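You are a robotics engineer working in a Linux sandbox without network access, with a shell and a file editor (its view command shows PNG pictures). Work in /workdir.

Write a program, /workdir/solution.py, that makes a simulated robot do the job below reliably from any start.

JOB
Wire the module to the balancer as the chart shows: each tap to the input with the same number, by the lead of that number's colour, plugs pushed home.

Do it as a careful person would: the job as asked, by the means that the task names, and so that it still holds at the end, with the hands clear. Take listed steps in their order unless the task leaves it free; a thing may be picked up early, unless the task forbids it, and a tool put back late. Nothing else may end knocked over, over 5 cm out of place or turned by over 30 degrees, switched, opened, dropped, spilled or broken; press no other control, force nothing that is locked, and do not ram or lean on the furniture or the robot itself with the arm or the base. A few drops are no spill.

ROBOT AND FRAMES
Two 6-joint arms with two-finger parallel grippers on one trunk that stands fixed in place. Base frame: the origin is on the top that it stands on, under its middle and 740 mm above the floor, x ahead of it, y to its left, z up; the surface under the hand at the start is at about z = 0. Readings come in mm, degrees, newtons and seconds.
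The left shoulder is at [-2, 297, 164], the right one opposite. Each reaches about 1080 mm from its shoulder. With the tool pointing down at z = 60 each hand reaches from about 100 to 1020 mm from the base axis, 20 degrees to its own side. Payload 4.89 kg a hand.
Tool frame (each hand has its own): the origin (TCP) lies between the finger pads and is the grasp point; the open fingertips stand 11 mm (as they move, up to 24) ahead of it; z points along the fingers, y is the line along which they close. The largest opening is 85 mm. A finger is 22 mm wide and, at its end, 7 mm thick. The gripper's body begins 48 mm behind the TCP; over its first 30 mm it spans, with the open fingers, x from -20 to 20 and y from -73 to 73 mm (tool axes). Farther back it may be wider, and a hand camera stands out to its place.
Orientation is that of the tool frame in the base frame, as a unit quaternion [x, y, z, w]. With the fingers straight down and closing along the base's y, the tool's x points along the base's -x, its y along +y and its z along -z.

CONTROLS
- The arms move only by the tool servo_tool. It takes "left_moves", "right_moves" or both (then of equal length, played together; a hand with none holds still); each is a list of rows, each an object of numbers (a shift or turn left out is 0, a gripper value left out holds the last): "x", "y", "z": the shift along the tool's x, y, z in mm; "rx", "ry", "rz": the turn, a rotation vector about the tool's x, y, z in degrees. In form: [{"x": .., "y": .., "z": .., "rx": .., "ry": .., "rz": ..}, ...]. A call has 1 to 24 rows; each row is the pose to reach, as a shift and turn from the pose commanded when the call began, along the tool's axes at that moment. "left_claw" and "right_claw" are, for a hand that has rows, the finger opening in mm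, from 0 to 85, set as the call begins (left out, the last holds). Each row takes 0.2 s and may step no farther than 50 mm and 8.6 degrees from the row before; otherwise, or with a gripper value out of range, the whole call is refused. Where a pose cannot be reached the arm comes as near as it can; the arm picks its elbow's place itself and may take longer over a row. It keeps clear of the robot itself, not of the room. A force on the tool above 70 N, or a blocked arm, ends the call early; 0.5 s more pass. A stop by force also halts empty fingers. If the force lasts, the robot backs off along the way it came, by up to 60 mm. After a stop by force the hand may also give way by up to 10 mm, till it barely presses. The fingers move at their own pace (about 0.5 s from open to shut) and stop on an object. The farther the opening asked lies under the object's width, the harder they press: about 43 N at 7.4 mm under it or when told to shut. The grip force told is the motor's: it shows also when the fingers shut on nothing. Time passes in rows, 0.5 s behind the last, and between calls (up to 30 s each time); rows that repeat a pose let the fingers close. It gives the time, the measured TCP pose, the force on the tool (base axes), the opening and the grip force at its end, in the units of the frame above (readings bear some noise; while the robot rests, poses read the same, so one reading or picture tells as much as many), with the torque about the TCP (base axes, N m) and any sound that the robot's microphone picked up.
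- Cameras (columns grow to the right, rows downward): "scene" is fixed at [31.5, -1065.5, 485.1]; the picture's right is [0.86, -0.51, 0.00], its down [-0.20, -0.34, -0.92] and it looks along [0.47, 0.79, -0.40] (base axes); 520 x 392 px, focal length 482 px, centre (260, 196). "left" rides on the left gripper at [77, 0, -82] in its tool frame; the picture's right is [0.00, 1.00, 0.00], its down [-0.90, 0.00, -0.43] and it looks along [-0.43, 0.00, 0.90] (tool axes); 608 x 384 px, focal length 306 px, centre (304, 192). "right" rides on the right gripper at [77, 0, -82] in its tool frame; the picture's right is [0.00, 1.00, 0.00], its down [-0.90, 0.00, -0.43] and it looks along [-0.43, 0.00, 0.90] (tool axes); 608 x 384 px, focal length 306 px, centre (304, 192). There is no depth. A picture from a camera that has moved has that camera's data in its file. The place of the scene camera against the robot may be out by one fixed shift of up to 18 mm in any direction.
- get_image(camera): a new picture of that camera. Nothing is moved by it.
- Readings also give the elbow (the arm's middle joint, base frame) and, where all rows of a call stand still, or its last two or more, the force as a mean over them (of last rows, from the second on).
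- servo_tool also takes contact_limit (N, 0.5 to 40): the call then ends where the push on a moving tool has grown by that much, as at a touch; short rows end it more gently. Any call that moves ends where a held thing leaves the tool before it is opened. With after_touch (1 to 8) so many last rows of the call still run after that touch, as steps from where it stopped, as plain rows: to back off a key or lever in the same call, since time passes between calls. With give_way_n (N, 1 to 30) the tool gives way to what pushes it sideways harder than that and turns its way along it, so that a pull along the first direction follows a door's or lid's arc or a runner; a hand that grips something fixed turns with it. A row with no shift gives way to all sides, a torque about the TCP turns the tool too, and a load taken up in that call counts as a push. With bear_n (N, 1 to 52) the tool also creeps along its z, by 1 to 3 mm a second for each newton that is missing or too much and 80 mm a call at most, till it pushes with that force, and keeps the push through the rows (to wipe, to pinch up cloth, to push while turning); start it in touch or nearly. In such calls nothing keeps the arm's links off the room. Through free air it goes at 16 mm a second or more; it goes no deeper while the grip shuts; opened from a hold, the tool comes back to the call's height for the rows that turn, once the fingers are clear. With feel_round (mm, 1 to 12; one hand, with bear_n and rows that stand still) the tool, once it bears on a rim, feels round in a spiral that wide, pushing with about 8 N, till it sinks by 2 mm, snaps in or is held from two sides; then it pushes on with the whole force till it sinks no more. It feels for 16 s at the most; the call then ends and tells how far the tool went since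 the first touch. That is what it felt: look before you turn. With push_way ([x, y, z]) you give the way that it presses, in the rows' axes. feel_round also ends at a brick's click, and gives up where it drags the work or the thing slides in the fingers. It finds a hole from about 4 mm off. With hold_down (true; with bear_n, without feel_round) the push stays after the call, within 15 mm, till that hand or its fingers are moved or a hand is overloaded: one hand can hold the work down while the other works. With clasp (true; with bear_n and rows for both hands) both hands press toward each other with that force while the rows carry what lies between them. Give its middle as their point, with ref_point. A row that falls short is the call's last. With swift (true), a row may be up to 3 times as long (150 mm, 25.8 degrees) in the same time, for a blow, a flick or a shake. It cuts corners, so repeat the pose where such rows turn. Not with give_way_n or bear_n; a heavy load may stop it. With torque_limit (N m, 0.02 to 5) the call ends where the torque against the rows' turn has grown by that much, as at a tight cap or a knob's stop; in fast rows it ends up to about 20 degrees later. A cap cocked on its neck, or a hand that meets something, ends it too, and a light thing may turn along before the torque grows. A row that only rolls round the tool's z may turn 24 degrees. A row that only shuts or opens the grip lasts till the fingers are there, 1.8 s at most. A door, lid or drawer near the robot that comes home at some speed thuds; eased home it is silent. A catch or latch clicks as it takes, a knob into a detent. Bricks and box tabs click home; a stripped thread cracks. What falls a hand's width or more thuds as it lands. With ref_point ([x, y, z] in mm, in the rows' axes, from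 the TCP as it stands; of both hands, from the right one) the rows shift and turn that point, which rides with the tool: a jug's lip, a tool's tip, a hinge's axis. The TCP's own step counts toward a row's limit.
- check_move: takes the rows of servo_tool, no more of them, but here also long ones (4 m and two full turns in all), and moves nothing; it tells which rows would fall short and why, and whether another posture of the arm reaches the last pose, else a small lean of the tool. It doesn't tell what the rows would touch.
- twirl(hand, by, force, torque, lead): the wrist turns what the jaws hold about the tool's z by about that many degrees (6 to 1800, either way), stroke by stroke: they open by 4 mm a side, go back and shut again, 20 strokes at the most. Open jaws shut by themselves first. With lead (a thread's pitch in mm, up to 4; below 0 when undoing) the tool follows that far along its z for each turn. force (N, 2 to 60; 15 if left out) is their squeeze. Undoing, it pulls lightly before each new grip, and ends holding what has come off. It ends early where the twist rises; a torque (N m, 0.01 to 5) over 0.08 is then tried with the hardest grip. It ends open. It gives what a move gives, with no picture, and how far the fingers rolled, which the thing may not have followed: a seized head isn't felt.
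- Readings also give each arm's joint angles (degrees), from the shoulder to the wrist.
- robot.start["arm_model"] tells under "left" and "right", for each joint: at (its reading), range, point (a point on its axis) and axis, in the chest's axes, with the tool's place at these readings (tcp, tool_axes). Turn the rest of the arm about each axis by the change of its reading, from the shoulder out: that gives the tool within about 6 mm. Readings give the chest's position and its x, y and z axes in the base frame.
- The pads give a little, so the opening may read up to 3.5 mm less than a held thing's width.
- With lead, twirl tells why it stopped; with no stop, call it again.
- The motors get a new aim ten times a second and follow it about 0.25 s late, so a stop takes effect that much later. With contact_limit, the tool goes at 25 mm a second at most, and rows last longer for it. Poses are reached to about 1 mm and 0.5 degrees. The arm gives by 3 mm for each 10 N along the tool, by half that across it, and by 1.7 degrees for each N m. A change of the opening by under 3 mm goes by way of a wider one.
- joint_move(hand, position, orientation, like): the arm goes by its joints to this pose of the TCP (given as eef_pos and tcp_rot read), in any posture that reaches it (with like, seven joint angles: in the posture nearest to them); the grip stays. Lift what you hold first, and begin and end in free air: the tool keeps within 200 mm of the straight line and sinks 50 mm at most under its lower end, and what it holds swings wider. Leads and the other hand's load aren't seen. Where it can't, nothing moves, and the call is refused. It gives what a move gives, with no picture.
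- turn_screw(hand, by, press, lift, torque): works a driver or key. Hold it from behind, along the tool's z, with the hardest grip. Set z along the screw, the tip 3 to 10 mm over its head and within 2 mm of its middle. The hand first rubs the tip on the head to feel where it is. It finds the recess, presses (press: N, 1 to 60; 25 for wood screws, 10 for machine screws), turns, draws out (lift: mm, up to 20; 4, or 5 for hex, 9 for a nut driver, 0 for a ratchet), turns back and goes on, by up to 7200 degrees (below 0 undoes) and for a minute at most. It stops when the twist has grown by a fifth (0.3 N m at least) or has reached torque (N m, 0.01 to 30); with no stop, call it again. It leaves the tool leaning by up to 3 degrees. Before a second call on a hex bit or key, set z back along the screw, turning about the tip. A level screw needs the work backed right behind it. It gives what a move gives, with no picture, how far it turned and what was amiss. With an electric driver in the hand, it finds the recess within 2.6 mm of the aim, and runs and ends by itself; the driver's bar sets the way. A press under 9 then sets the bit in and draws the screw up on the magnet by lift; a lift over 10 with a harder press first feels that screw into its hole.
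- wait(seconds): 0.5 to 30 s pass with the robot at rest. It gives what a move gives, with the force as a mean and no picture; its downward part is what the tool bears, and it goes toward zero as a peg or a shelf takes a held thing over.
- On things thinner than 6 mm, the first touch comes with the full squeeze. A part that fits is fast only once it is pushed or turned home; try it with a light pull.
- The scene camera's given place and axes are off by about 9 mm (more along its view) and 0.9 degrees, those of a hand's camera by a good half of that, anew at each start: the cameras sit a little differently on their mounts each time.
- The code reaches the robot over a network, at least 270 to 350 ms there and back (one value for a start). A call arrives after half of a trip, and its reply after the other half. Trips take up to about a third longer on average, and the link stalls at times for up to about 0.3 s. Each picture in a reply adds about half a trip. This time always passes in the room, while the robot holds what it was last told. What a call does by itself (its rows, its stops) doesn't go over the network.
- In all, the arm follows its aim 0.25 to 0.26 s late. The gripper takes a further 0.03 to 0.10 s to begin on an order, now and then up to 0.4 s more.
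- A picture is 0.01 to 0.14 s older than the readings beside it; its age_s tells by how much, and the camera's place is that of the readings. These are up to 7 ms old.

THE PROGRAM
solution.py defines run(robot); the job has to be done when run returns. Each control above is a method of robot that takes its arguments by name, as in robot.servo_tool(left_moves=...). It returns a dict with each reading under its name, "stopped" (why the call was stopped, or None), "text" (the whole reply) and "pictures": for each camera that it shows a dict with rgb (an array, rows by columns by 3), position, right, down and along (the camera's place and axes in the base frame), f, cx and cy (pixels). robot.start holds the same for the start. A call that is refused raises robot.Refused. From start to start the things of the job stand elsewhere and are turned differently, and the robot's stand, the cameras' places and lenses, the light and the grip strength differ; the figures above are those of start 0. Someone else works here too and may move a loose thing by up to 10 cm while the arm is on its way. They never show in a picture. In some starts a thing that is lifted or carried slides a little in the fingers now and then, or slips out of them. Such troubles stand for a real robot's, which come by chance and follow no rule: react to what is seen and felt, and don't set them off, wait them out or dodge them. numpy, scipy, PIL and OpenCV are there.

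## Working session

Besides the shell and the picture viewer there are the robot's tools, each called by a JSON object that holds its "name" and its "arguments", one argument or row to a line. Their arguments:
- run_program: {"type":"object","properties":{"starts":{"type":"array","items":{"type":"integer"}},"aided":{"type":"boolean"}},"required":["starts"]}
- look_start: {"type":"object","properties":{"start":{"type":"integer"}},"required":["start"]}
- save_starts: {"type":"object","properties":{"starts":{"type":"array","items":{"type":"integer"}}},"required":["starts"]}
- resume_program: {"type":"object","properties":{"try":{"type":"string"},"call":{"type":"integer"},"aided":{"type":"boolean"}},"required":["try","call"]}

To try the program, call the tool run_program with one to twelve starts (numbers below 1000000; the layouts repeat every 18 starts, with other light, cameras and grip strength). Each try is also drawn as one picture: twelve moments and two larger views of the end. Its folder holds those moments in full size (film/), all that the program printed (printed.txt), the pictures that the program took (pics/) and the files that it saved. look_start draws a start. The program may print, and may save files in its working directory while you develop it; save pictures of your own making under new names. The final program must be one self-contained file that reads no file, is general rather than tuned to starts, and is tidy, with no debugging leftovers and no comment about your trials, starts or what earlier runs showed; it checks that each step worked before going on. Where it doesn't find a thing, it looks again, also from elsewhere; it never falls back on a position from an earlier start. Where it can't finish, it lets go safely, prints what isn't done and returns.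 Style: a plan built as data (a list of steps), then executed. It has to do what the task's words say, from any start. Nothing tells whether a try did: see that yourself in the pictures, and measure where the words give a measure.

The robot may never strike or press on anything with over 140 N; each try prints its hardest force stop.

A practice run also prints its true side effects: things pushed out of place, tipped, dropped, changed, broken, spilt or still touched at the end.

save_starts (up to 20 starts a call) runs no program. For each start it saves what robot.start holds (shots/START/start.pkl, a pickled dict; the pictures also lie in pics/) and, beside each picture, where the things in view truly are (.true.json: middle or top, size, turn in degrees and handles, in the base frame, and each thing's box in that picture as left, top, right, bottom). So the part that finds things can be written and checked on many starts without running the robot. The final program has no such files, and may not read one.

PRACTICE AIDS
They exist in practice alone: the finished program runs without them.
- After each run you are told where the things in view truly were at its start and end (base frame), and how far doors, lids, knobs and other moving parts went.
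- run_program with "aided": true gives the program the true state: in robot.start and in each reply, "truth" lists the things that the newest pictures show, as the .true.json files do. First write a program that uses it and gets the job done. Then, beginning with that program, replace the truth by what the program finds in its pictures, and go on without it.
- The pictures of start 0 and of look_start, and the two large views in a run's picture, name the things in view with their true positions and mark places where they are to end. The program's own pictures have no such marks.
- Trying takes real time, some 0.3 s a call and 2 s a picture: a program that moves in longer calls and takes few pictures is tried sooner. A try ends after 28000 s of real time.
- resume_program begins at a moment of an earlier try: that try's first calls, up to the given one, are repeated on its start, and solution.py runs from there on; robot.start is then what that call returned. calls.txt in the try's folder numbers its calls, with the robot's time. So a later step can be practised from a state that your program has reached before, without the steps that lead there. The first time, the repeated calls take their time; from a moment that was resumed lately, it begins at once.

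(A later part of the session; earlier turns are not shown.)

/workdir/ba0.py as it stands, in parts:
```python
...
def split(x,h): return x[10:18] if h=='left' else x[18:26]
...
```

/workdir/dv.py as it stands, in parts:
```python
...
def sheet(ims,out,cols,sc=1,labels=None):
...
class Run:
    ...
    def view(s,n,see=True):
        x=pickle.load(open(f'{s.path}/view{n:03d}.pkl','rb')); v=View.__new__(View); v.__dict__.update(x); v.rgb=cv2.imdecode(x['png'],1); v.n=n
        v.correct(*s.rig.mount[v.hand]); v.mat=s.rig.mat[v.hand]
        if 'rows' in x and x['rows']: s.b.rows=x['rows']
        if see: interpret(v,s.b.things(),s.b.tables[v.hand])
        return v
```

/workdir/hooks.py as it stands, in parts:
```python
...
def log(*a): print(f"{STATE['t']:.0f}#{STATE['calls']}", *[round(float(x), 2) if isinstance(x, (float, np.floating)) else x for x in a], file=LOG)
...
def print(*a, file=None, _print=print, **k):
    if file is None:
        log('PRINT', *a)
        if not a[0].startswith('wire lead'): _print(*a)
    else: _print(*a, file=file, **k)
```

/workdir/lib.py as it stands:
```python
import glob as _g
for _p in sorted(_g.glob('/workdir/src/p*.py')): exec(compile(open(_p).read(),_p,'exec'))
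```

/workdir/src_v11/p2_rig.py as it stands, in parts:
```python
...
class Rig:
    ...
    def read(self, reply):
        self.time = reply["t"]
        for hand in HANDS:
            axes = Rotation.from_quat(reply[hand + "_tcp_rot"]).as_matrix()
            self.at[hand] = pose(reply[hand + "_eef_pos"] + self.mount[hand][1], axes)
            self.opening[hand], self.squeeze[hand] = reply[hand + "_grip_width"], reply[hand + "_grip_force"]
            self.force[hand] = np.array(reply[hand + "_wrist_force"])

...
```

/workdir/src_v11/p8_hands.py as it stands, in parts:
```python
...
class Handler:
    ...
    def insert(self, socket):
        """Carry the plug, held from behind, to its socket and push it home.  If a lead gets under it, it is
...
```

```bash
cd /workdir; cat src/p7*.py; sed -n 1,60p src/p6*.py
```

```text
# ---------------------------------------------------------------- grasps

TIP = fingertip(0)
WIDTHS = {"top": (11.3, 14.0), "pin": (2.6, 5.2), "body": (10.5, 19.0), "lead": (0.7, 7.5),
          "sides": (11.3, 16.0), "length": (45.0, 52.0), "ends": (29.0, 36.0)}
OPENINGS, SHUT_TO = {"sides": 26, "length": 58, "ends": 40}, {"sides": 4, "length": 40, "ends": 22}
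GRID = (np.indices((12, 12)).reshape(2, -1).T - 5.5) / 6
FACES = {kind: [np.insert(GRID, axis, side, axis=1) * BODY for side in (-1, 1)] for kind, axis in (("sides", 1), ("ends", 2))}
FACES["length"] = [FACES["ends"][0], np.insert(4 * GRID, 2, PIN_TIP, axis=1)]
Grasp = namedtuple("Grasp", "merit kind hand T opening")
Course = namedtuple("Course", "far_end start bend")


def clutter(views, T, colour, reach):
    """Points on leads and other plugs within reach of this plug, and which of them have its colour."""
    shape = (reach + 1, reach + 1, reach // 3 + 15)
    corner = np.array([T[0, 3] - reach, T[1, 3] - reach, max(T[2, 3] - shape[2], 2)])
    cells = np.indices(shape, np.int16).reshape(3, -1).T
    parts = [Box(T, 2 * BODY + 2), Box(T @ pose([0, 0, 25]), [6, 6, 21])]
    for view in views:
        painted = view.shares[..., :BACKDROP].max(axis=2) > 50
        cells = np.vstack([some[view.sample(painted, view.project(corner + 2 * some)) | ~view.sees(corner + 2 * some, 0)]
                           for some in np.array_split(cells, len(cells) // 50000 + 1)])
    alive, votes = np.ones((len(cells), 8), bool), np.zeros((len(cells), 8), np.int8)
    for view in views:
        points = corner + 2 * cells
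        shares = view.shares[..., :8].copy()
        shares[..., PAINT_INDEX["yellow"]] += view.shares[..., PAINT_INDEX["gold"]]
        shares = cv2.morphologyEx(shares, cv2.MORPH_OPEN, np.ones((3, 3), np.uint8))
        pixels = view.project(points)
        body, pin = (part.hit(view.eye, points - view.eye)[0] for part in parts)
        seen = view.sees(points, 0) & (np.minimum(body, pin) > 1)
        alive &= ~seen[:, None] | (view.sample(shares, pixels) > 100)
        telling = np.tile(seen[:, None], 8)
        telling[:, PAINT_INDEX["white"]] &= np.isinf(view.sample(view.known_depth, pixels))
        telling[:, PAINT_INDEX["yellow"]] &= np.isinf(pin)
        telling[:, PAINT_INDEX[colour]] &= np.isinf(body)
        cells, alive, votes = (a[alive.any(axis=1)] for a in (cells, alive, votes + telling))
    points = corner + 2.0 * cells
    alive &= (votes >= 2) & (np.min([part.gap(points) for part in parts], axis=0) > 2)[:, None]
    for flags in alive.T:
        grid = np.zeros(shape, bool)
        grid[tuple(cells[flags].T)] = True
        lumps = ndimage.label(grid, np.ones((3, 3, 3)))[0][tuple(cells[flags].T)]
        flags[flags] = np.bincount(lumps)[lumps] >= 16
    return points[alive.any(axis=1)], alive[alive.any(axis=1), PAINT_INDEX[colour]]


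def lead_course(T, lead, far_end):
    """Where the plug's lead ends, its bearing a little way from the plug, and the angle between the two."""
    here, way = carry(T, LEAD_ROOT), T[:3, 0]
    for _ in range(7):
        offsets = lead - here
        lengths = np.linalg.norm(offsets, axis=1)
        ahead = offsets[(lengths > 6) & (lengths < 14) & (offsets @ way > 0.4 * lengths)]
        if len(ahead) >= 3:
            here, way = here + ahead.mean(axis=0), unit(ahead.mean(axis=0))
    run = (here - T[:3, 3] + 50 * way) * [1, 1, 0]
    start = bearing(run) if np.linalg.norm(run) > 25 else heading(T)
    if far_end is None:
        far_end = T[:3, 3] + turn(UP, start) @ [250, 0, 0]
    return Course(far_end, start, wrapped(start - bearing(far_end - T[:3, 3])))


def reaching(point, z, x, depth):
    """The tool pose whose fingertips reach this far past the point."""
    return pose(point + (depth - TIP) * unit(z), frame(z, x))


def top_grips(pitches=(0,), depths=(24,)):
    """Grips from behind on the narrow sides of the body, as tool poses in the plug's frame."""
    return [reaching(np.array([0, 0, depth - 11 * abs(np.sin(np.radians(pitch))) - BODY[2]]), turn([0, 1, 0], pitch) @ UP,
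                     np.array([side, 0.0, 0.0]), 0) for side in (-1, 1) for pitch in pitches for depth in depths]


def off_the_mat(tool, opening):
    """The tool pose, drawn back as far as it takes for the fingertips to clear the mat, and how far that is."""
    lowest = carry(tool, finger_points(opening))[:, 2].min()
    by = max(0.9 - lowest, 0) / max(-tool[2, 2], 0.1)
    return backed(tool, by), by


def grasp_options(T, lead, leaning):
    """Ways to take a plug, as (kind, tool pose, opening, cost); lead holds points on its lead."""
    pin, options = T[:3, 2], []
    for grip in top_grips((0, -16, 16, -32, 32), (24, 18, 14)):
        cost = 2.5 * (grip[0, 0] > 0) + 5 * abs(grip[0, 2]) + 0.2 * abs(grip[2, 3] + 16)
        options += [("top", T @ grip, opening, cost + 0.2 * (23 - opening)) for opening in (23, 19)]
    if abs(pin[2]) < 0.8:
        square, upright = frame(pin, -UP)[:, 0], np.degrees(np.arcsin(pin[2]))
        for roll, pitch in itertools.product((0, -12, 12, -25, 25, -40, 40), (0, upright, -14, 14, -28, 28)):
            z = turn(pin, roll) @ turn(np.cross(pin, square), pitch) @ square
            for along, depth, opening in itertools.product((30.5, 32.5), (3.5, 7), (17, 11)):
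                tool, _ = off_the_mat(reaching(carry(T, [0, 0, along]), z, -pin, depth), opening)
                held = carry(inverse(tool) @ T, PIN_POINTS)
                hold = np.sort(np.minimum(TIP - held[:, 2], 5) * (np.abs(held[:, 0]) < 11.5))[-4:]
                if hold.min() > 1.6:
                    options.append(("pin", tool, opening, 6 + 0.04 * abs(pitch) + 0.5 * (along - 30.5) - 0.8 * hold.mean()
                                    + 0.25 * (17 - opening)))
    for axis, along, side, lean in itertools.product((0, 1), (0, -9), (-1, 1), (0, -30, 30)):
        if abs(T[2, axis]) < 0.6 and (axis, along) != (0, 0):
            z = turn(T[:3, axis], lean) @ frame(T[:3, axis], -UP)[:, 0]
            tool, by = off_the_mat(reaching(carry(T, [0, 0, along]), z, side * np.cross(T[:3, axis], z), 5), 25)
            options += [("body", backed(tool, more), 25, 11 + 0.3 * (by + more)) for more in (0, 3) if by + more < 6]
    boot = carry(T, LEAD_ROOT)
    leans = [-UP] + [turn(UP, yaw) @ turn([0, 1, 0], 28) @ -UP for yaw in range(0, 360, 90) if leaning]
    _, firsts = np.unique(lead // 9, axis=0, return_index=True)
    for point in lead[firsts]:
        near = lead[np.linalg.norm(lead - point, axis=1) < 9]
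        if len(near) >= 10:
            point = near.mean(axis=0)
            _, extent, (way, *_) = np.linalg.svd(near - point, full_matrices=False)
            if extent[1] < 0.55 * extent[0]:
                for side, z, (depth, opening) in itertools.product((-1, 1), leans, ((9, 19), (7, 13), (3, 13))):
                    if abs(z @ way) < 0.8:
                        tool, by = off_the_mat(reaching(point, z, side * way, depth), opening)
                        cost = 12.5 + 0.06 * distance(point, boot) - 0.3 * (depth - by) - 0.1 * (opening - 13)
                        options.append(("lead", tool, opening, cost))
    return options


def face_options(T, kind, places, least):
    """Ways to close on two opposite faces of a plug, covering at least these shares of them.

    The places are those of the fingertips: how far aside of the second face's middle, and how far past it."""
    faces, options = carry(T, FACES[kind]), []
    first, second = faces.mean(axis=1)
    square, tip = unit(second - first), fingertip(distance(first, second))
    for closing in (square, unit(square * [1, 1, 0.5]), turn(UP, -10) @ square, turn(UP, 10) @ square):
        middle = second + closing * ((first - second) @ closing) / 2
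        for lean, side, (aside, depth) in itertools.product(range(-48, 49, 12), (-1, 1), places):
            z = turn(closing, lean) @ frame(closing, -UP)[:, 0]
            x = side * np.cross(closing, z)
            tool = reaching(middle + aside * x, z, x, depth + TIP - tip)
            local = carry(inverse(tool), faces)
            cover = np.mean((np.abs(local[..., 0]) < 11) & (local[..., 2] < tip), axis=1)
            if all(cover > least) and carry(tool, finger_points(round(distance(first, second))))[:, 2].min() > 0:
                options.append((kind, tool, OPENINGS[kind], 90 * (1 - closing @ square) - 25 * min(*cover, 0.75) + 5 * (kind != "sides")))
    return options


def freeing_options(T):
    """Ways to take a plug whose boot points into a strip: by its narrow sides, by its whole length, or by its body's ends."""
    return (face_options(T, "sides", list(itertools.product((0, -4, 4), (1, 4, 7, 10))), 0.42)
            + face_options(T, "length", list(itertools.product((0, -3.5, 3.5, -7, 7), (4, 7))), (0.4, 0.85))
            + face_options(T, "ends", [(aside, -2) for aside in (0, -4, 4, -7, 7)], 0.2))


@functools.cache
def finger_points(opening):
    """Points on the outside of both fingers (tool frame)."""
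    cells = np.array(list(itertools.product((-1, 0, 1), (-1, 1), (-0.3, 0.3, 0.7, 1))))
    points = np.vstack([middle + cells * size / 2 for middle, size in list(finger_blocks(opening))[:2]])
    return np.vstack([points, points * [1, -1, 1]])


def rank_grasps(rig, T, options, points, own, most=300):
    """Those of the ways to take this plug that the hands can make, the best first; points lie on what is in the way."""
    things = [solid for solid in rig.solids if solid.gap(T[:3, 3]) < 200]
    plug = carry(T, np.vstack([np.mgrid[-1:1.1:0.5, -1:1.1:0.5, -1:1.1:0.25].reshape(3, -1).T * BODY, BOOT_POINTS[:4]]))
    rated = []
    apart = ~own | (Box(T @ pose([12, 0, BOOT_AT]), [16, 4, 4]).gap(points) > 5)
    points, own = points[apart], own[apart]
    for kind, tool, opening, cost in options:
        slant = np.degrees(np.arccos(np.clip(-tool[2, 2], -1, 1)))
        fingers = carry(tool, finger_points(opening))
        room = min([thing.gap(fingers).min() for thing in things] + [9])
        if slant > 52 or fingers[:, 2].min() < 0.6 or room < 0.8:
            continue
        back = inverse(tool)
        widths = {"pin": (4, opening), "lead": (4, opening), "sides": (opening,)}.get(kind, ())
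        if any(hand_gap(carry(back, plug), width).min() < 1.2 + (kind == "pin") for width in widths):
            continue
        local = carry(back, points)
        local, same = (a[(np.abs(local[:, 0]) < 19) & (local[:, 2] < TIP + 4)] for a in (local, own))
        if kind == "lead":
            local = local[~same | (np.abs(local[:, 1]) > 5)]
        gaps = np.sort(np.append(hand_gap(local, opening), [9] * 5))
        caught = (np.abs(local[:, 0]) < 11.5) & (np.abs(local[:, 1]) < opening / 2) & (local[:, 2] < TIP - 0.5)
        caught &= np.abs(local[:, 1]) > SHUT_TO.get(kind, 0) / 2 + 2 * (kind in ("length", "ends")) - 0.1
        merit = np.clip(gaps[4], 0, 3) + 1.2 * min(room, 3) - cost - 0.07 * slant
        merit -= np.hypot(7 * min(np.sum(gaps < 0) / 25, 1.5), 13 * min(caught.sum() / 16, 1))
        rated.append((merit, kind, tool, opening))
    rated = sorted(rated, key=lambda option: -option[0])
    grasps = []
    for hand, kind in itertools.product(HANDS, WIDTHS):
        best = [option for option in rated if option[1] == kind][:most]
        if best:
            tools = np.array([option[2] for option in best])
            opening = OPENINGS.get(kind, 20)
            clear = np.all([rig.gap(hand, tools @ pose([0, 0, -by]), opening, -1) > 0 for by in (0, 25, 60)], axis=0)
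            far = 0.004 * distance(T[:3, 3], SHOULDER * [1, -SIDE[hand], 0])
            grasps += [Grasp(merit - far, kind, hand, tool, opening)
                       for (merit, _, tool, opening), ok in zip(best, clear) if ok]
    return sorted(grasps, key=lambda grasp: -grasp.merit)


# ---------------------------------------------------------------- plugs

# A plug's frame: the origin is in the middle of its body, z runs along the pin and x along the lead's boot.
BODY = np.array([7.5, 6.5, 16.0])
PIN_LENGTH, PIN_TIP, BOOT_AT = 18.0, 34.0, 8.0
PIN_POINTS = np.array([[0, 0, z] for z in np.linspace(18, 32.5, 6)])
BOOT_POINTS = np.array([[x, 0, BOOT_AT] for x in np.linspace(9, 21.5, 6)])
LEAD_ROOT, BOOT_END = np.array([17.0, 0.0, BOOT_AT]), np.array([20.0, 0.0, BOOT_AT])
OUTLINE = np.vstack([Box(np.eye(4), 2 * BODY - 1.4).corners(), LEAD_ROOT, UP * PIN_TIP])
LOOK_ALIKE_TURNS = [pose(axes=turn([1, 0, 0], flip) @ turn(UP, roll)) for flip in (0, 180) for roll in (0, 90, 180, 270)]


def body_samples():
    """Points on the three faces and nine edges that an eye on the plug's positive side sees, with axis and extent."""
    cells = [(np.arange(count) + 0.5) / count * 2 - 1 for count in (4, 4, 8)]
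    faces, edges = [], []
    for axis in range(3):
        grid = list(itertools.product(*(cells[k] if k != axis else [1] for k in range(3))))
        area = 4 * BODY.prod() / BODY[axis] / len(grid)
        faces += [(*np.multiply(point, BODY - 0.3), axis, area) for point in grid]
        for signs in ((1, 1), (1, -1), (-1, 1)):
            length = 1.7 * BODY[axis] / len(cells[axis]) * (0.5 if signs == (1, 1) else 1)
            edges += [(*np.insert(np.array(signs, float), axis, 0.85 * t) * (BODY - 0.45), axis, length) for t in cells[axis]]
    return np.array(faces), np.array(edges)


FACE_SAMPLES, EDGE_SAMPLES = body_samples()


class Patch:
    """The part of a view round a point, made ready for scoring poses of a plug of one colour."""

    SIZE, SCALE, DIRECTIONS = 240, 2.0, 12

    def __init__(self, view, colour, point):
        self.view = view
        self.zoom = self.SCALE * view.depth(point) / view.f
        self.origin = self.SIZE / 2 - self.zoom * view.project(point)
        warp = np.column_stack([np.eye(2) * self.zoom, self.origin])

        def cut(image, outside=0.0, flags=cv2.INTER_LINEAR):
            return cv2.warpAffine(image.astype(np.float32), warp, (self.SIZE,) * 2, flags=flags, borderValue=outside)

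        self.known_depth = cut(np.minimum(view.known_depth, 1e4), flags=cv2.INTER_NEAREST)
        red, green, blue = np.log(cut(view.rgb * (MAT_PAINT / view.mat), tuple(MAT_PAINT)) + 0.04).transpose(2, 0, 1)
        gold = np.clip(((red + green) / 2 - blue - 0.05) / 0.5, 0, 1) * np.exp(-np.maximum(np.abs(red - green - 0.15) - 0.15, 0) * 6)
        regions = [cut(evidence(view, colour)), gold]
        self.regions = {blur: [cv2.GaussianBlur(region, (0, 0), blur * self.SCALE * k) for region, k in zip(regions, (1, 0.55))]
                        for blur in (2.4, 1.1)}
        light = cv2.GaussianBlur(cut(np.log(view.rgb + 20.0), (4.5,) * 3), (0, 0), 0.6 * self.SCALE)
        across, down = (cv2.Sobel(light, -1, *order) * (self.SCALE / 8) for order in ((1, 0), (0, 1)))
        angles = np.arange(self.DIRECTIONS) * np.pi / self.DIRECTIONS
        slopes = np.array([np.linalg.norm(np.cos(a) * down - np.sin(a) * across, axis=2) for a in angles], np.float32)
        slopes = np.maximum(slopes - np.roll(slopes, self.DIRECTIONS // 2, axis=0), 0)
        self.edges = (slopes / (slopes + 0.07)).reshape(-1, self.SIZE)

    def score(self, poses, blur, pin=1.0):
        """How well each pose fits, and what a perfect fit would get; both in square mm of the plug's outline."""
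```

```bash
cd /workdir; cat > t50.py <<'E'
import re,glob,sys,collections
run=sys.argv[1]
st=collections.defaultdict(collections.Counter)
for f in sorted(glob.glob(f'runs/{run}_start*/log.txt')):
    L=open(f).read().split('\n'); cur=None
    for l in L:
        m=re.match(r'(\d+)#\d+ seize (\w+) (\w+) merit (\S+)',l)
        if m or ' locate ' in l:
            if cur: st[cur[0]][cur[2]]+=1; 
            if cur and cur[0] in sys.argv[2:]: print(f[9:-8],cur)
            cur=[m[2],(m[1],m[4]),'ok'] if m else None
        elif cur and 'PRINT wire' in l: cur[2]=re.sub(r'[\d.]+ mm|left|right','',l.split(': ')[-1])
        elif cur and 'put_down' in l and cur[2]=='ok': cur[2]='laid'
for k,v in st.items(): print(k,sum(v.values()),dict(v))
E
python3 t50.py 034 lead
```

```text
start54 ['lead', ('402', '-10.05'), 'the fingers shut to ']
start54 ['lead', ('665', '-7.62'), 'laid']
start54 ['lead', ('900', '-8.25'), 'the fingers shut to ']
start54 ['lead', ('1241', '-6.21'), 'laid']
start54 ['lead', ('1487', '-10.7'), 'the fingers shut to ']
start54 ['lead', ('1769', '-7.25'), 'laid']
start54 ['lead', ('1826', '-5.98'), 'laid']
start55 ['lead', ('341', '-7.55'), 'the fingers shut to ']
start55 ['lead', ('381', '-6.25'), 'laid']
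start55 ['lead', ('616', '-6.18'), 'the fingers shut to ']
start55 ['lead', ('850', '-6.61'), 'laid']
start55 ['lead', ('899', '-7.26'), 'laid']
start55 ['lead', ('1126', '-6.22'), 'laid']
start55 ['lead', ('1353', '-6.19'), 'laid']
start55 ['lead', ('1645', '-7.6'), 'laid']
start55 ['lead', ('1941', '-11.7'), 'the fingers shut to ']
start55 ['lead', ('2485', '-5.46'), 'laid']
start56 ['lead', ('137', '-8.5'), 'the fingers shut to ']
start56 ['lead', ('164', '-9.66'), 'the fingers shut to ']
start56 ['lead', ('192', '-8.02'), 'the fingers shut to ']
start56 ['lead', ('568', '-16.94'), 'the fingers shut to ']
start56 ['lead', ('662', '-8.21'), 'the fingers shut to ']
start56 ['lead', ('1206', '-6.33'), 'laid']
start56 ['lead', ('1555', '-8.28'), 'laid']
start56 ['lead', ('1857', '-9.05'), 'laid']
start56 ['lead', ('2340', '-6.61'), 'laid']
start56 ['lead', ('2402', '-5.8'), 'laid']
start56 ['lead', ('2662', '-8.05'), 'laid']
start56 ['lead', ('2831', '-6.66'), 'the plug does not come up']
start56 ['lead', ('2867', '-8.19'), 'the plug does not come up']
start56 ['lead', ('2952', '-7.4'), 'the  hand was stopped on its way']
start57 ['lead', ('137', '-6.43'), 'laid']
start57 ['lead', ('480', '-8.97'), 'the fingers shut to ']
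start57 ['lead', ('612', '-8.14'), 'the  hand was stopped on its way']
start57 ['lead', ('670', '-8.18'), 'the fingers shut to ']
start57 ['lead', ('709', '-8.26'), 'the fingers shut to ']
start57 ['lead', ('1591', '-8.45'), 'laid']
start57 ['lead', ('1977', '-10.39'), 'laid']
start57 ['lead', ('2539', '-6.57'), 'laid']
start57 ['lead', ('2631', '-6.7'), 'laid']
start57 ['lead', ('2808', '-6.57'), 'the fingers shut to ']
start57 ['lead', ('2897', '-7.01'), 'the fingers shut to ']
start57 ['lead', ('3087', '-7.15'), 'the  hand was stopped on its way']
start57 ['lead', ('3132', '-5.64'), 'the plug does not come up']
start59 ['lead', ('311', '-15.06'), 'laid']
start59 ['lead', ('1642', '-7.98'), 'laid']
start59 ['lead', ('2480', '-6.76'), 'the plug does not come up']
start59 ['lead', ('2527', '-6.64'), 'the plug does not come up']
start59 ['lead', ('2581', '-7.47'), 'the plug does not come up']
start59 ['lead', ('2661', '-7.23'), 'the plug does not come up']
start59 ['lead', ('2706', '-9.04'), 'the  hand was stopped on its way']
start59 ['lead', ('2753', '-8.51'), 'the plug does not come up']
start61 ['lead', ('474', '-5.89'), 'laid']
start61 ['lead', ('688', '-7.19'), 'the fingers shut to ']
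start61 ['lead', ('2148', '-5.79'), 'laid']
start64 ['lead', ('384', '-5.38'), 'laid']
start64 ['lead', ('1302', '-10.62'), 'the  hand finds no clear way']
start64 ['lead', ('1418', '-9.87'), 'the fingers shut to ']
start64 ['lead', ('1451', '-7.65'), 'laid']
start64 ['lead', ('1493', '-6.11'), 'laid']
start64 ['lead', ('1540', '-6.43'), 'laid']
start64 ['lead', ('1584', '-5.89'), 'laid']
start64 ['lead', ('1641', '-6.6'), 'the  hand was stopped on its way']
start64 ['lead', ('1688', '-7.31'), 'the  hand was stopped on its way']
start64 ['lead', ('1796', '-8.56'), 'the fingers shut to ']
start64 ['lead', ('2046', '-5.87'), 'laid']
start64 ['lead', ('2090', '-6.02'), 'laid']
start64 ['lead', ('2294', '-5.35'), 'laid']
start64 ['lead', ('2813', '-5.85'), 'laid']
start64 ['lead', ('3162', '-7.9'), 'the  hand was stopped on its way']
start65 ['lead', ('447', '-8.54'), 'the fingers shut to ']
start65 ['lead', ('480', '-6.27'), 'the fingers shut to ']
start65 ['lead', ('513', '-6.13'), 'the fingers shut to ']
start65 ['lead', ('562', '-10.09'), 'laid']
start65 ['lead', ('622', '-7.86'), 'the fingers shut to ']
start65 ['lead', ('657', '-7.51'), 'the fingers shut to ']
start65 ['lead', ('699', '-7.17'), 'the fingers shut to ']
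start65 ['lead', ('1411', '-9.83'), 'laid']
start65 ['lead', ('1569', '-4.82'), 'laid']
start65 ['lead', ('1802', '-5.21'), 'laid']
start65 ['lead', ('2183', '-9.04'), 'the fingers shut to ']
start65 ['lead', ('2216', '-8.18'), 'the fingers shut to ']
start65 ['lead', ('2253', '-9.04'), 'the fingers shut to ']
start65 ['lead', ('2301', '-7.38'), 'the fingers shut to ']
start65 ['lead', ('2334', '-9.29'), 'the fingers shut to ']
start65 ['lead', ('2373', '-9.34'), 'the fingers shut to ']
start65 ['lead', ('2480', '-9.36'), 'the fingers shut to ']
start65 ['lead', ('2518', '-7.91'), 'the fingers shut to ']
start65 ['lead', ('2556', '-8.79'), 'the fingers shut to ']
start65 ['lead', ('2613', '-7.36'), 'the fingers shut to ']
start65 ['lead', ('2648', '-8.8'), 'the fingers shut to ']
start65 ['lead', ('2692', '-7.28'), 'the fingers shut to ']
start65 ['lead', ('2802', '-9.3'), 'the fingers shut to ']
start65 ['lead', ('2838', '-9.31'), 'the fingers shut to ']
start65 ['lead', ('2873', '-10.32'), 'laid']
start65 ['lead', ('3012', '-8.5'), 'the fingers shut to ']
start65 ['lead', ('3046', '-9.88'), 'the fingers shut to ']
start65 ['lead', ('3076', '-4.9'), 'laid']
start67 ['lead', ('245', '-6.48'), 'laid']
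start67 ['lead', ('294', '-5.18'), 'laid']
start67 ['lead', ('911', '-10.23'), 'the  hand was stopped on its way']
start67 ['lead', ('968', '-6.5'), 'laid']
start67 ['lead', ('1022', '-6.84'), 'laid']
start67 ['lead', ('1332', '-8.91'), 'laid']
start67 ['lead', ('2084', '-6.41'), 'the fingers shut to ']
start67 ['lead', ('2306', '-7.21'), 'the fingers shut to ']
start67 ['lead', ('2337', '-6.73'), 'the fingers shut to ']
start67 ['lead', ('2674', '-7.4'), 'the fingers shut to ']
start67 ['lead', ('2710', '-6.65'), 'laid']
start67 ['lead', ('2759', '-6.21'), 'laid']
start67 ['lead', ('2913', '-7.03'), 'the fingers shut to ']
start69 ['lead', ('172', '-10.21'), 'the plug slipped in the  hand']
start69 ['lead', ('674', '-6.13'), 'laid']
start69 ['lead', ('942', '-7.09'), 'laid']
start69 ['lead', ('996', '-4.79'), 'laid']
start69 ['lead', ('1663', '-6.47'), 'laid']
start69 ['lead', ('1713', '-4.86'), 'laid']
start69 ['lead', ('1958', '-7.05'), 'laid']
start69 ['lead', ('2724', '-5.07'), 'laid']
start71 ['lead', ('741', '-5.17'), 'laid']
start71 ['lead', ('938', '-8.46'), 'laid']
start71 ['lead', ('1672', '-5.47'), 'laid']
start71 ['lead', ('2160', '-5.48'), 'laid']
start71 ['lead', ('2476', '-6.58'), 'laid']
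pin 151 {'ok': 120, 'the fingers met something on the way in': 8, 'the fingers shut to ': 7, 'the plug does not go in': 2, 'the  hand was stopped on its way': 4, 'the plug slipped in the  hand': 9, 'the plug is not seen in the hand': 1}
lead 124 {'the fingers shut to ': 46, 'laid': 60, 'the plug does not come up': 8, 'the  hand was stopped on its way': 8, 'the  hand finds no clear way': 1, 'the plug slipped in the  hand': 1}
ends 12 {'laid': 3, 'ok': 5, 'the  hand finds no clear way': 2, 'the fingers shut to ': 1, 'the fingers met something on the way in': 1}
top 49 {'ok': 47, 'the plug does not go in': 2}
body 29 {'laid': 28, 'the fingers met something on the way in': 1}
sides 16 {'the fingers shut to ': 3, 'ok': 10, 'the fingers met something on the way in': 3}
length 18 {'ok': 13, 'laid': 4, 'the  hand was stopped on its way': 1}
```

```bash
cd /workdir; grep "  shut .* lead" runs/034_start*/log.txt | sed 's/runs.034_start//; s/.log.txt//' | awk '{printf "%s:%s ", substr($1,1,2), $NF}'; echo; cat vv.py; cat cw.py; python3 - <<'E'
import re,glob
W=[]
for f in sorted(glob.glob('runs/034_start*/log.txt')):
    kind=None
    for l in open(f):
        m=re.search(r' seize (\w+)',l)
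        if m: kind=m[1]
        if ' locate ' in l: kind=None
        m=re.search(r'\] w ([\d.]+)',l)
        if m and kind=='lead': W.append(float(m[1]))
print(sorted(W))
E
```

```text
54:52 54:100 54:158 55:44 55:75 55:206 56:26 56:32 56:38 56:88 56:98 57:56 57:76 57:82 57:292 57:308 61:77 64:137 64:184 65:51 65:57 65:63 65:79 65:85 65:91 65:221 65:227 65:233 65:244 65:250 65:256 65:268 65:274 65:280 65:291 65:297 65:303 65:315 65:321 65:342 65:348 67:211 67:241 67:248 67:285 67:314 
import sys; sys.path.insert(0,'/workdir')
from dv import *
ims=[];lab=[]
for a in sys.argv[3:]:
    s,ns=a.split(':'); r=Run(s if '_' in s else open('/workdir/cur').read().strip()+'_start'+s)
    for n in ns.split(','): ims.append(r.view(int(n),False).rgb); lab.append(s+' v'+n)
sheet(ims,'/workdir/v/a.png',int(sys.argv[1]),float(sys.argv[2]),lab)
"""cw.py COLS MM run:x,y,z:n,n,n ...  crops round a point"""
import sys
from dv import *
ims=[];lab=[]
for a in sys.argv[3:]:
    name,p,ns=a.split(':'); name=name if '_' in name else open('cur').read().strip()+'_start'+name
    r=Run(name); p=np.array([float(x) for x in p.split(',')])
    for n in ns.split(','):
        v=r.view(int(n),False); ims.append(crop(v,v.rgb,p,float(sys.argv[2]),260)[0]); lab.append(f"{name} v{n}")
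sheet(ims,'v/a.png',int(sys.argv[1]),1,lab)
[0.0, 0.0, 0.0, 0.0, 0.0, 0.0, 0.0, 0.0, 0.0, 0.0, 0.0, 0.0, 0.0, 0.0, 0.0, 0.3, 1.5, 1.5, 1.5, 1.5, 1.6, 1.6, 1.7, 1.7, 1.7, 1.8, 1.8, 1.8, 1.9, 1.9, 1.9, 2.0, 2.0, 2.0, 2.0, 2.1, 2.1, 2.1, 2.1, 2.1, 2.1, 2.1, 2.1, 2.1, 2.1, 2.1, 2.2, 2.2, 2.2, 2.2, 2.3, 2.4, 2.4, 2.4, 2.5, 2.5, 2.5, 2.6, 2.6, 2.6, 2.7, 2.7, 2.7, 2.7, 2.8, 2.9, 2.9, 2.9, 13.0, 19.2]
```

```bash
cd /workdir; cat dv.py; cat > t51.py <<'E'
import sys; sys.path.insert(0,'/workdir')
from dv import *
ims=[];lab=[]
for a in sys.argv[2:]:
    s,n=a.split(':'); r=Run(open('/workdir/cur').read().strip()+'_start'+s)
    v=r.view(int(n),False); ims.append(v.rgb[110:330,194:414].copy()); lab.append(a)
sheet(ims,'/workdir/v/a.png',int(sys.argv[1]),1.3,lab)
E
python3 t51.py 5 54:52 54:100 54:158 55:44 55:75 55:206 56:26 56:32 56:38 56:88 56:98 57:56 57:76 57:82 57:292 57:308 61:77 64:137 64:184 65:51
```

```text
from lib import *
import pickle
def load(path):
    d=pickle.load(open(path,'rb')); vs=[]
    for x in d['views']:
        v=View.__new__(View); v.__dict__.update(x); vs.append(v)
        if 'png' in x: v.rgb=cv2.imdecode(x['png'],1)
    for h in HANDS:
        m=[np.median(v.rgb[:240:4,::4],axis=(0,1)) for v in vs[:13] if v.hand==h]
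        for v in vs:
            if v.hand==h and not hasattr(v,'mat'): v.mat=np.median(m,axis=0)
    d['views']=vs; return d
def sheet(ims,out,cols,sc=1,labels=None):
    ims=[cv2.resize(np.ascontiguousarray(i),None,fx=sc,fy=sc,interpolation=cv2.INTER_CUBIC if sc>1 else cv2.INTER_AREA) for i in ims]
    H=max(i.shape[0] for i in ims);W=max(i.shape[1] for i in ims)
    rows=(len(ims)+cols-1)//cols
    M=np.zeros((rows*H,cols*W,3),np.uint8)
    for k,i in enumerate(ims):
        if i.ndim==2: i=np.dstack([i]*3)
        i=i.copy()
        if labels: cv2.putText(i,str(labels[k]),(3,12),0,0.4,(255,0,255),1)
        M[k//cols*H:k//cols*H+i.shape[0],k%cols*W:k%cols*W+i.shape[1]]=i
    cv2.imwrite(out,M[...,::-1])
def ortho(v,x0,x1,y0,y1,z,res=1.0,grid=50):
    xs=np.arange(x1,x0,-res); ys=np.arange(y1,y0,-res)
    X,Y=np.meshgrid(xs,ys,indexing='ij')
    p=v.project(np.dstack([X,Y,np.full_like(X,z)])).astype(np.float32)
    im=cv2.remap(v.rgb,p[...,0],p[...,1],cv2.INTER_CUBIC)
    if grid:
        for x in range(int(np.ceil(x0/grid))*grid,int(x1),grid):
            r=int((x1-x)/res); im[min(r,len(xs)-1),::4]=(255,0,0); cv2.putText(im,str(x),(0,r),0,0.35,(255,255,0),1)
        for y in range(int(np.ceil(y0/grid))*grid,int(y1),grid):
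            c=int((y1-y)/res); im[::4,min(c,len(ys)-1)]=(255,0,0); cv2.putText(im,str(y),(c,im.shape[0]-3),0,0.35,(255,255,0),1)
    return im
def draw_box(im,v,b,col=(255,0,255),sc=1):
    c=b.corners()
    for i in range(8):
        for j in range(i+1,8):
            if bin(i^j).count('1')==1:
                P=c[i]+np.linspace(0,1,12)[:,None]*(c[j]-c[i]); P=P[v.depth(P)>20]
                if len(P)>1: cv2.polylines(im,[np.round(((v.project(P)+.5)*sc-.5)*16).astype(np.int32)],False,col,1,cv2.LINE_AA,4)
import json,glob
def truth(s):
    out=[]
    for f in sorted(glob.glob(f'/workdir/shots/{s%18}/pics/*.true.json')):
        t=json.load(open(f)); t=t if isinstance(t,list) else t['things']
        for x in t:
            if 'plug' in x['name'] and not any(distance(x['centre'],o['centre'])<3 for o in out): out.append(x)
    return out
def scatter(sets,xr,yr,size=600,step=(.1,.1)):
    im=np.full((size,size,3),235,np.uint8)
    fx=lambda x:((x-xr[0])/(xr[1]-xr[0])*(size-1)); fy=lambda y:((yr[1]-y)/(yr[1]-yr[0])*(size-1))
    for x in np.arange(np.ceil(xr[0]/step[0])*step[0],xr[1],step[0]): im[:,int(fx(x))]=200; cv2.putText(im,f'{x:.2g}' if abs(x)>1e-6 else '0',(int(fx(x)),size-3),0,.35,(0,0,0))
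    for y in np.arange(np.ceil(yr[0]/step[1])*step[1],yr[1],step[1]): im[int(fy(y))]=200; cv2.putText(im,f'{y:.2g}' if abs(y)>1e-6 else '0',(0,int(fy(y))),0,.35,(0,0,0))
    for x,y,c in sets:
        X=np.clip(fx(x),0,size-2).astype(int);Y=np.clip(fy(y),0,size-2).astype(int)
        for a in (0,1):
            for b in (0,1): im[Y+a,X+b]=c
    return im
PAINT=dict(black=(0,0,0),brown=(120,70,30),red=(230,0,0),orange=(255,130,0),yellow=(220,220,0),green=(0,170,0),blue=(0,0,255),white=(255,0,255),gold=(0,230,230),mat=(130,160,190),teal=(0,110,110),grey=(140,140,140))

def bare_rig():
    rig=Rig.__new__(Rig); rig.solids,rig.loose,rig.aside,rig.loads,rig.mat=[],[],{},{},{}; rig.random=np.random.default_rng(0)
    rig.at={h:PARKING[h][0] for h in HANDS}; rig.aim=dict(rig.at); rig.opening={h:85 for h in HANDS}; return rig
def bench_of(d):
    b=Bench(bare_rig()); b.rows=d['rows']; b.chart=d.get('chart'); b.furnish(); V=d['views']
    for h in HANDS:
        b.tables[h]=paint_table(np.median(np.vstack([v.rgb[:240:4,::4].reshape(-1,3) for v in V[:13] if v.hand==h]),axis=0))
    b.see=lambda vs:[(interpret(v,b.things(),b.tables[v.hand]),v)[1] for v in vs]
    v=b.see([v for v in V if v.tag=='chart'][:1])
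    if v and b.chart is None:
        b.try_looks=lambda h,P:v
        try: b.order=b.read_chart()
        except Trouble as t: b.order=t
    return b
def groups(d):
    G={}
    for v in d['views']:
        if isinstance(v.tag,tuple): G.setdefault(v.tag[:2],[]).append(v)
    return G
def crop(v,im,P,mm=45,size=180):
    c=v.project(P); s=size/(2*mm*v.f/v.depth(P)); M=np.array([[s,0,size/2-s*c[0]],[0,s,size/2-s*c[1]]])
    return cv2.warpAffine(im,M,(size,size),flags=cv2.INTER_CUBIC),M
def show(v):
    pal=np.array([PAINT[k] for k in PAINTS]+[(200,200,200)],float)
    return np.clip(v.shares/255.@pal+(1-v.shares.sum(2,keepdims=True)/255.)*255,0,255).astype(np.uint8)
np.set_printoptions(precision=2,suppress=True,linewidth=200)

def from_png(f,hand):
    j=json.load(open(f[:-3]+'json')); j['rgb']=cv2.imread(f)[...,::-1].copy()
    class R: at={h:np.eye(4) for h in HANDS}; opening={h:0 for h in HANDS}; mount={h:(np.eye(4),np.zeros(3)) for h in HANDS}; mat={}
    return View(hand,j,R)
def draw_plug(v,T,P=None,mm=40,size=150,im=None):
    im,M=crop(v,v.rgb if im is None else im,T[:3,3] if P is None else P,mm,size); im=im.copy()
    px=lambda Q:np.round((v.project(carry(T,np.array(Q,float)))@M[:,:2].T+M[:,2])*16).astype(np.int32)
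    c=Box(np.eye(4),2*BODY).corners(); eye=carry(inverse(T),v.eye); hid=int(np.argmin(c@np.sign(eye)))
    for i in range(8):
        for j in range(i+1,8):
            if bin(i^j).count('1')==1 and hid not in(i,j): cv2.polylines(im,[px([c[i],c[j]])],False,(255,0,255),1,cv2.LINE_AA,4)
    cv2.polylines(im,[px([[0,0,16],[0,0,34]])],False,(0,255,255),1,cv2.LINE_AA,4); cv2.polylines(im,[px([[7.5,0,8],[20,0,8]])],False,(0,255,0),1,cv2.LINE_AA,4)
    return im

class Run:
        import os
        s.path=path if os.path.exists(path) else glob.glob(f'/workdir/runs/*{path}')[0]; d=pickle.load(open(s.path+'/bench.pkl','rb')); s.d=d
        rig=bare_rig(); rig.mat=d['mat']; rig.mount=d['mounts']; s.rig=rig
        b=s.b=Bench(rig); b.rows=d['rows']; b.chart=d['chart']; b.furnish(); b.tables={h:paint_table(m) for h,m in d['mat'].items()}
        s.fits=[]
        if os.path.exists(s.path+'/fits.pkl'):
          with open(s.path+'/fits.pkl','rb') as f:
            while True:
                try: s.fits.append(pickle.load(f))
                except EOFError: break
    def view(s,n,see=True):
        x=pickle.load(open(f'{s.path}/view{n:03d}.pkl','rb')); v=View.__new__(View); v.__dict__.update(x); v.rgb=cv2.imdecode(x['png'],1); v.n=n
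        v.correct(*s.rig.mount[v.hand]); v.mat=s.rig.mat[v.hand]
        if 'rows' in x and x['rows']: s.b.rows=x['rows']
        if see: interpret(v,s.b.things(),s.b.tables[v.hand])
        return v
```

View /workdir/v/a.png

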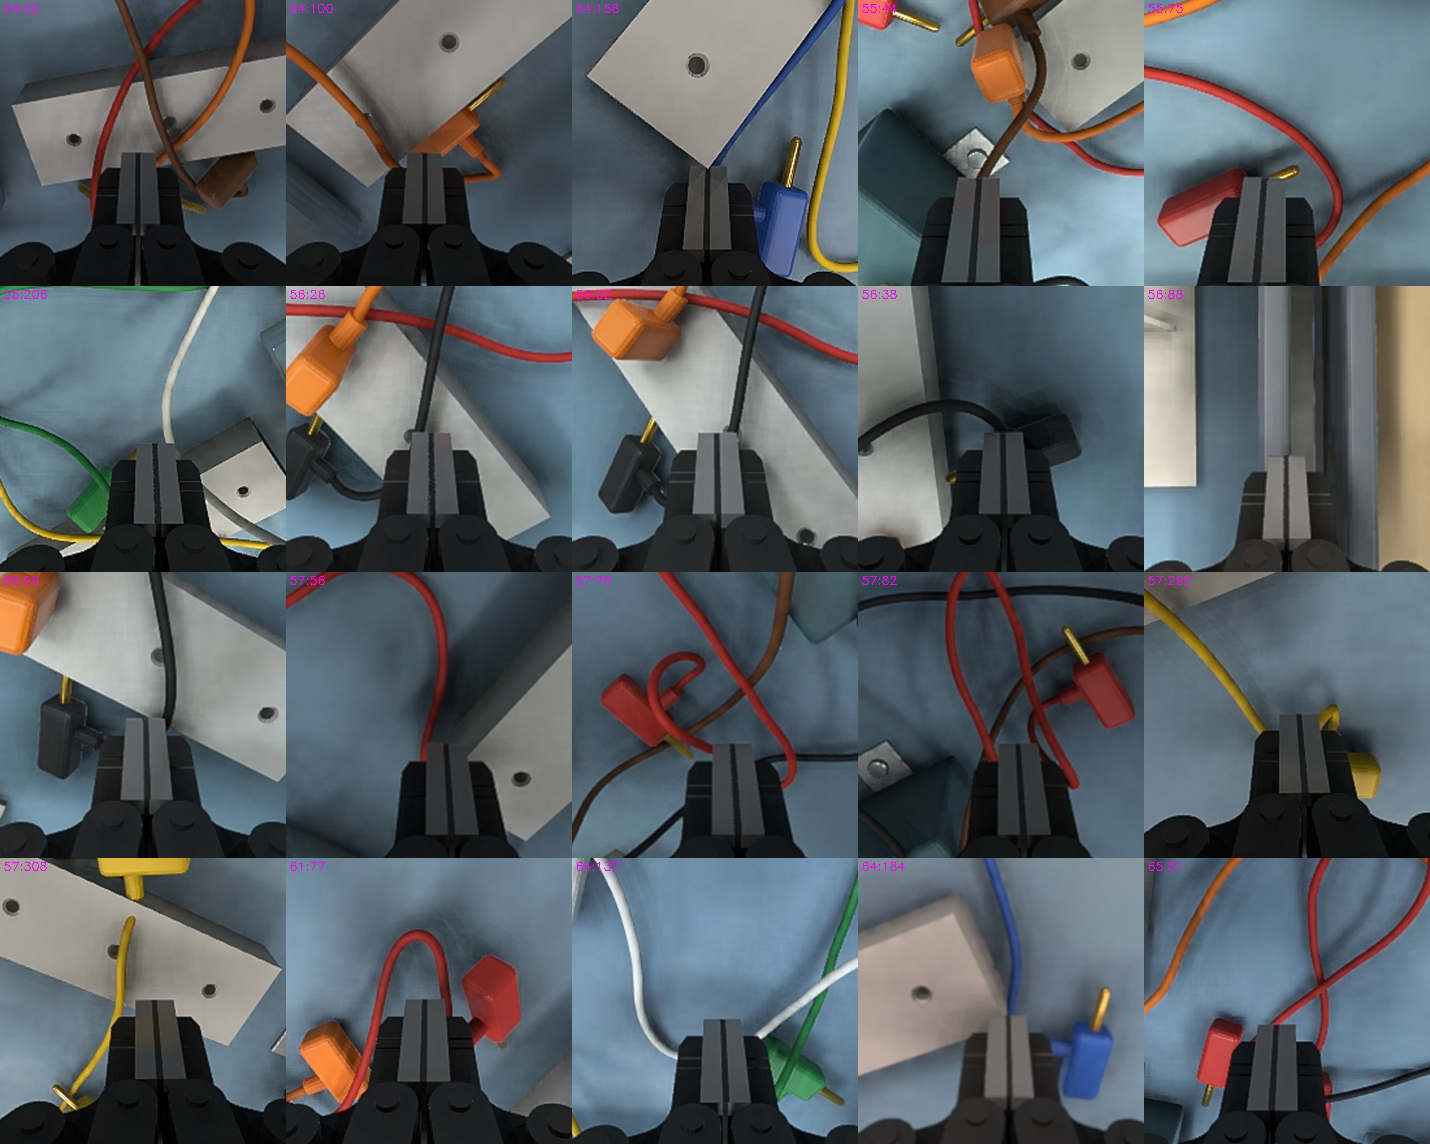

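```bash
cd /workdir; sed -n 1,75p src/p3_view.py; grep -n "def fingertip" -A22 src/p1_body.py; grep -n "def close_look" -B32 -A14 src/p5_bench.py; cat lib.py | head -5; cat build.py
```

```text
# ---------------------------------------------------------------- pictures

MAT_PAINT = np.array([0.80, 1.0, 1.155])
CAMERA_IN_TOOL = pose([77, 0, -82], frame([-0.43, 0, 0.90], np.array([0.0, 1.0, 0.0])))


class View:
    """A picture of a hand camera, with the camera's pose as told and as corrected."""

    def __init__(self, hand, picture, rig):
        self.hand, self.rgb, self.f = hand, np.asarray(picture["rgb"]), picture["f"]
        self.middle = np.array([picture["cx"], picture["cy"]]) - 0.5
        axes = np.column_stack([picture["right"], picture["down"], picture["along"]])
        self.told = pose(picture["position"], Rotation.from_matrix(axes).as_matrix())
        self.tools = {h: (rig.at[h], rig.opening[h]) for h in HANDS}
        self.mat = rig.mat.get(hand, np.median(self.rgb[:240:4, ::4], axis=(0, 1)))
        self.correct(*rig.mount[hand])

    def correct(self, mount, shift):
        self.T = self.told @ mount
        self.move(shift)

    def move(self, by):
        self.T = shifted(self.T, by)
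        self.eye = self.T[:3, 3]

    def depth(self, points):
        return (points - self.eye) @ self.T[:3, 2]

    def project(self, points):
        local = (points - self.eye) @ self.T[:3, :3]
        return local[..., :2] / np.maximum(local[..., 2:], 1.0) * self.f + self.middle

    def rays(self, pixels):
        flat = (np.asarray(pixels) - self.middle) / self.f
        return unit(np.concatenate([flat, np.ones_like(flat[..., :1])], axis=-1) @ self.T[:3, :3].T)

    def on_level(self, pixels, z):
        rays = self.rays(pixels)
        return self.eye + rays * (z - self.eye[2]) / np.minimum(rays[..., 2:], -1e-3)

    @staticmethod
    def sample(image, pixels):
        columns, rows = (np.clip(pixels[..., k] + 0.5, 0, image.shape[1 - k] - 1).astype(np.intp) for k in (0, 1))
        return image[rows, columns]

    def sees(self, points, slack=2.0):
        """Which points are in the picture and not behind anything known."""
        pixels, depth = self.project(points), self.depth(points)
        return self.inside(pixels) & (depth > 20) & (depth < self.sample(self.known_depth, pixels) + slack)

    def inside(self, pixels, border=0):
        size = np.array(self.rgb.shape[1::-1])
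        return np.all((pixels >= border) & (pixels <= size - 1 - border), axis=-1)


def looking(eye, lean=0.0, yaw=0.0):
    """The tool pose that puts the camera at the eye; at lean 0 the camera looks straight down."""
    axes = turn(UP, yaw) @ turn([0, 1, 0], 25.5 - lean) @ DOWN
    return pose(eye - axes @ CAMERA_IN_TOOL[:3, 3], axes)


# ---------------------------------------------------------------- sockets

PITCH, RING = 31.0, 14.0
SOCKET_TOP = {"module": 100.0, "balancer": 55.0}


def socket_places(row, top):
    """The eight sockets of a row (x, y, yaw); number 1 is at the left end."""
    along = np.array([-np.sin(row[2]), np.cos(row[2]), 0])
    return np.array([row[0], row[1], top]) + np.outer(3.5 - np.arange(8), along) * PITCH

194:def fingertip(opening):
195-    """How far the fingertips stand ahead of the TCP."""
196-    return 23.8 - 57.0 + np.sqrt(57.0 ** 2 - max(opening / 2 - 5, 0) ** 2)
197-
198-
199-@functools.cache
200-def hand_balls(opening):
201-    """Balls that cover the hand, as rows of x, y, z, radius in the tool frame; the fingers come first."""
202-    h, tip = opening / 2, fingertip(opening)
203-    balls = []
204-    for s in (-1, 1):
205-        balls += [(x, s * (h + 3.2), tip - z, 3.2) for x in (-8, 0, 8) for z in (3.2, 12, 24)]
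206-        balls += [(x, s * (h + 9), tip - z, 4.2) for x in (-4, 4) for z in (10, 22, 34)]
207-    for s in (-1, 1):
208-        balls += [(x, s * (h + y), tip - z, 10) for x in (-5, 5) for y, z in ((8, 46), (23, 51))]
209-        balls += [(0, s * (h / 2 + 38), -50, 15), (0, s * (h / 4 + 52), -72, 15), (0, s * (h / 2 + 10), -52, 20)]
210-    balls += [(0, -22, -82, 24), (0, 22, -82, 24), (0, 0, -128, 42), (-42, 0, -94, 20), (-42, 0, -114, 20),
211-              (81, 0, -101, 23), (53, 0, -116, 10)]
212-    return np.array(balls, float)
213-
214-
215-FINGER_BALLS = 30
216-COARSE_BALLS = np.r_[0:FINGER_BALLS:4, FINGER_BALLS:len(hand_balls(0))]
269-            showing = [view for view, own in zip(views, maps) if view.sees(back) and view.sample(own, view.project(back)) > -0.2]
270-            if showing:
271-                poses = np.array([pose(point, turn(UP, yaw) @ DOWN) for yaw in range(0, 360, 20)])
272-                score, ideal = np.sum([Patch(view, colour, point).score(poses, 1.1) for view in showing], axis=0)
273-                if (score / (ideal + 100)).max() > 0.28:
274-                    found.append(point)
275-        return found
276-
277-    def near_look(self, hand, point, wish, reach=185.0):
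278-        """A picture of the point from near by; wish rates the directions of sight."""
279-        rig = self.rig
280-        leans = [np.eye(3)] + [turn(axis, by) for axis in ([1, 0, 0], [0, 1, 0]) for by in (-42, -22, 22, 42)]
281-        sights = [CAMERA_IN_TOOL[:3, :3] @ unit([x, y, 1]) for x in (-0.55, 0, 0.55) for y in (-0.35, 0.02)]
282-        axes = np.array([turn(UP, yaw) @ lean @ DOWN for yaw in range(0, 360, 45) for lean in leans])
283-        ways = np.concatenate([axes @ sight for sight in sights])
284-        poses = np.tile(np.eye(4), (len(ways), 1, 1))
285-        poses[:, :3, :3] = np.tile(axes, (len(sights), 1, 1))
286-        poses[:, :3, 3] = point - reach * ways - poses[:, :3, :3] @ CAMERA_IN_TOOL[:3, 3]
287-        merit = wish(ways) - 0.08 * np.abs(solve_arm(hand, poses)[0] - solve_arm(hand, rig.aim[hand])[0]).max(axis=1)
288-        for offset in ([0, 0, 0], [12, 0, 0], [-12, 0, 0], [0, 12, 0], [0, -12, 0]):
289-            merit -= 9 * np.any([thing.hit(point + offset, -ways)[0] < reach for thing in self.things()], axis=0)
290-        other = rig.standing(OTHER[hand]) if OTHER[hand] in rig.loads else None
291-        headroom = rig.headroom(hand, poses, 85)
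292-        usable = (rig.gap(hand, poses, 85, 20, other) > 0) & (headroom > -25) & (ways[:, 2] < -0.2)
293-        for k in [k for k in np.argsort(-merit - 1.5 * np.minimum(headroom, 0)) if usable[k]][:4]:
294-            try:
295-                rig.travel(hand, poses[k], 85)
296-                return self.look(hand)
297-            except Trouble:
298-                continue
299-        raise Trouble(f"the {hand} hand cannot get a look")
300-
301:    def close_look(self, point, earlier):
302-        """A picture of the point from a side that the earlier pictures lack."""
303-        def wish(ways):
304-            slant = np.degrees(np.arccos(-ways[:, 2]))
305-            apart = [np.degrees(np.arccos(np.clip(ways @ unit(point - view.eye), -1, 1))) for view in earlier]
306-            return np.minimum(np.min(apart, axis=0), 52) - np.maximum(slant - 40, 0) if earlier else -np.abs(slant - 22)
307-
308-        hand = earlier[-1].hand if earlier else hands_for(point)[0]
309-        for hand, reach in itertools.product((hand, OTHER[hand]), (185.0, 240.0)):
310-            try:
311-                return self.near_look(hand, point, wish, reach)
312-            except Trouble:
313-                continue
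314-        raise Trouble("no hand can get a close look")
import glob as _g
for _p in sorted(_g.glob('/workdir/src/p*.py')): exec(compile(open(_p).read(),_p,'exec'))
import sys,glob
parts=sorted(glob.glob('/workdir/src/p*.py'))+sys.argv[1:]
open('/workdir/solution.py','w').write(''.join(open(p).read() for p in parts))
```

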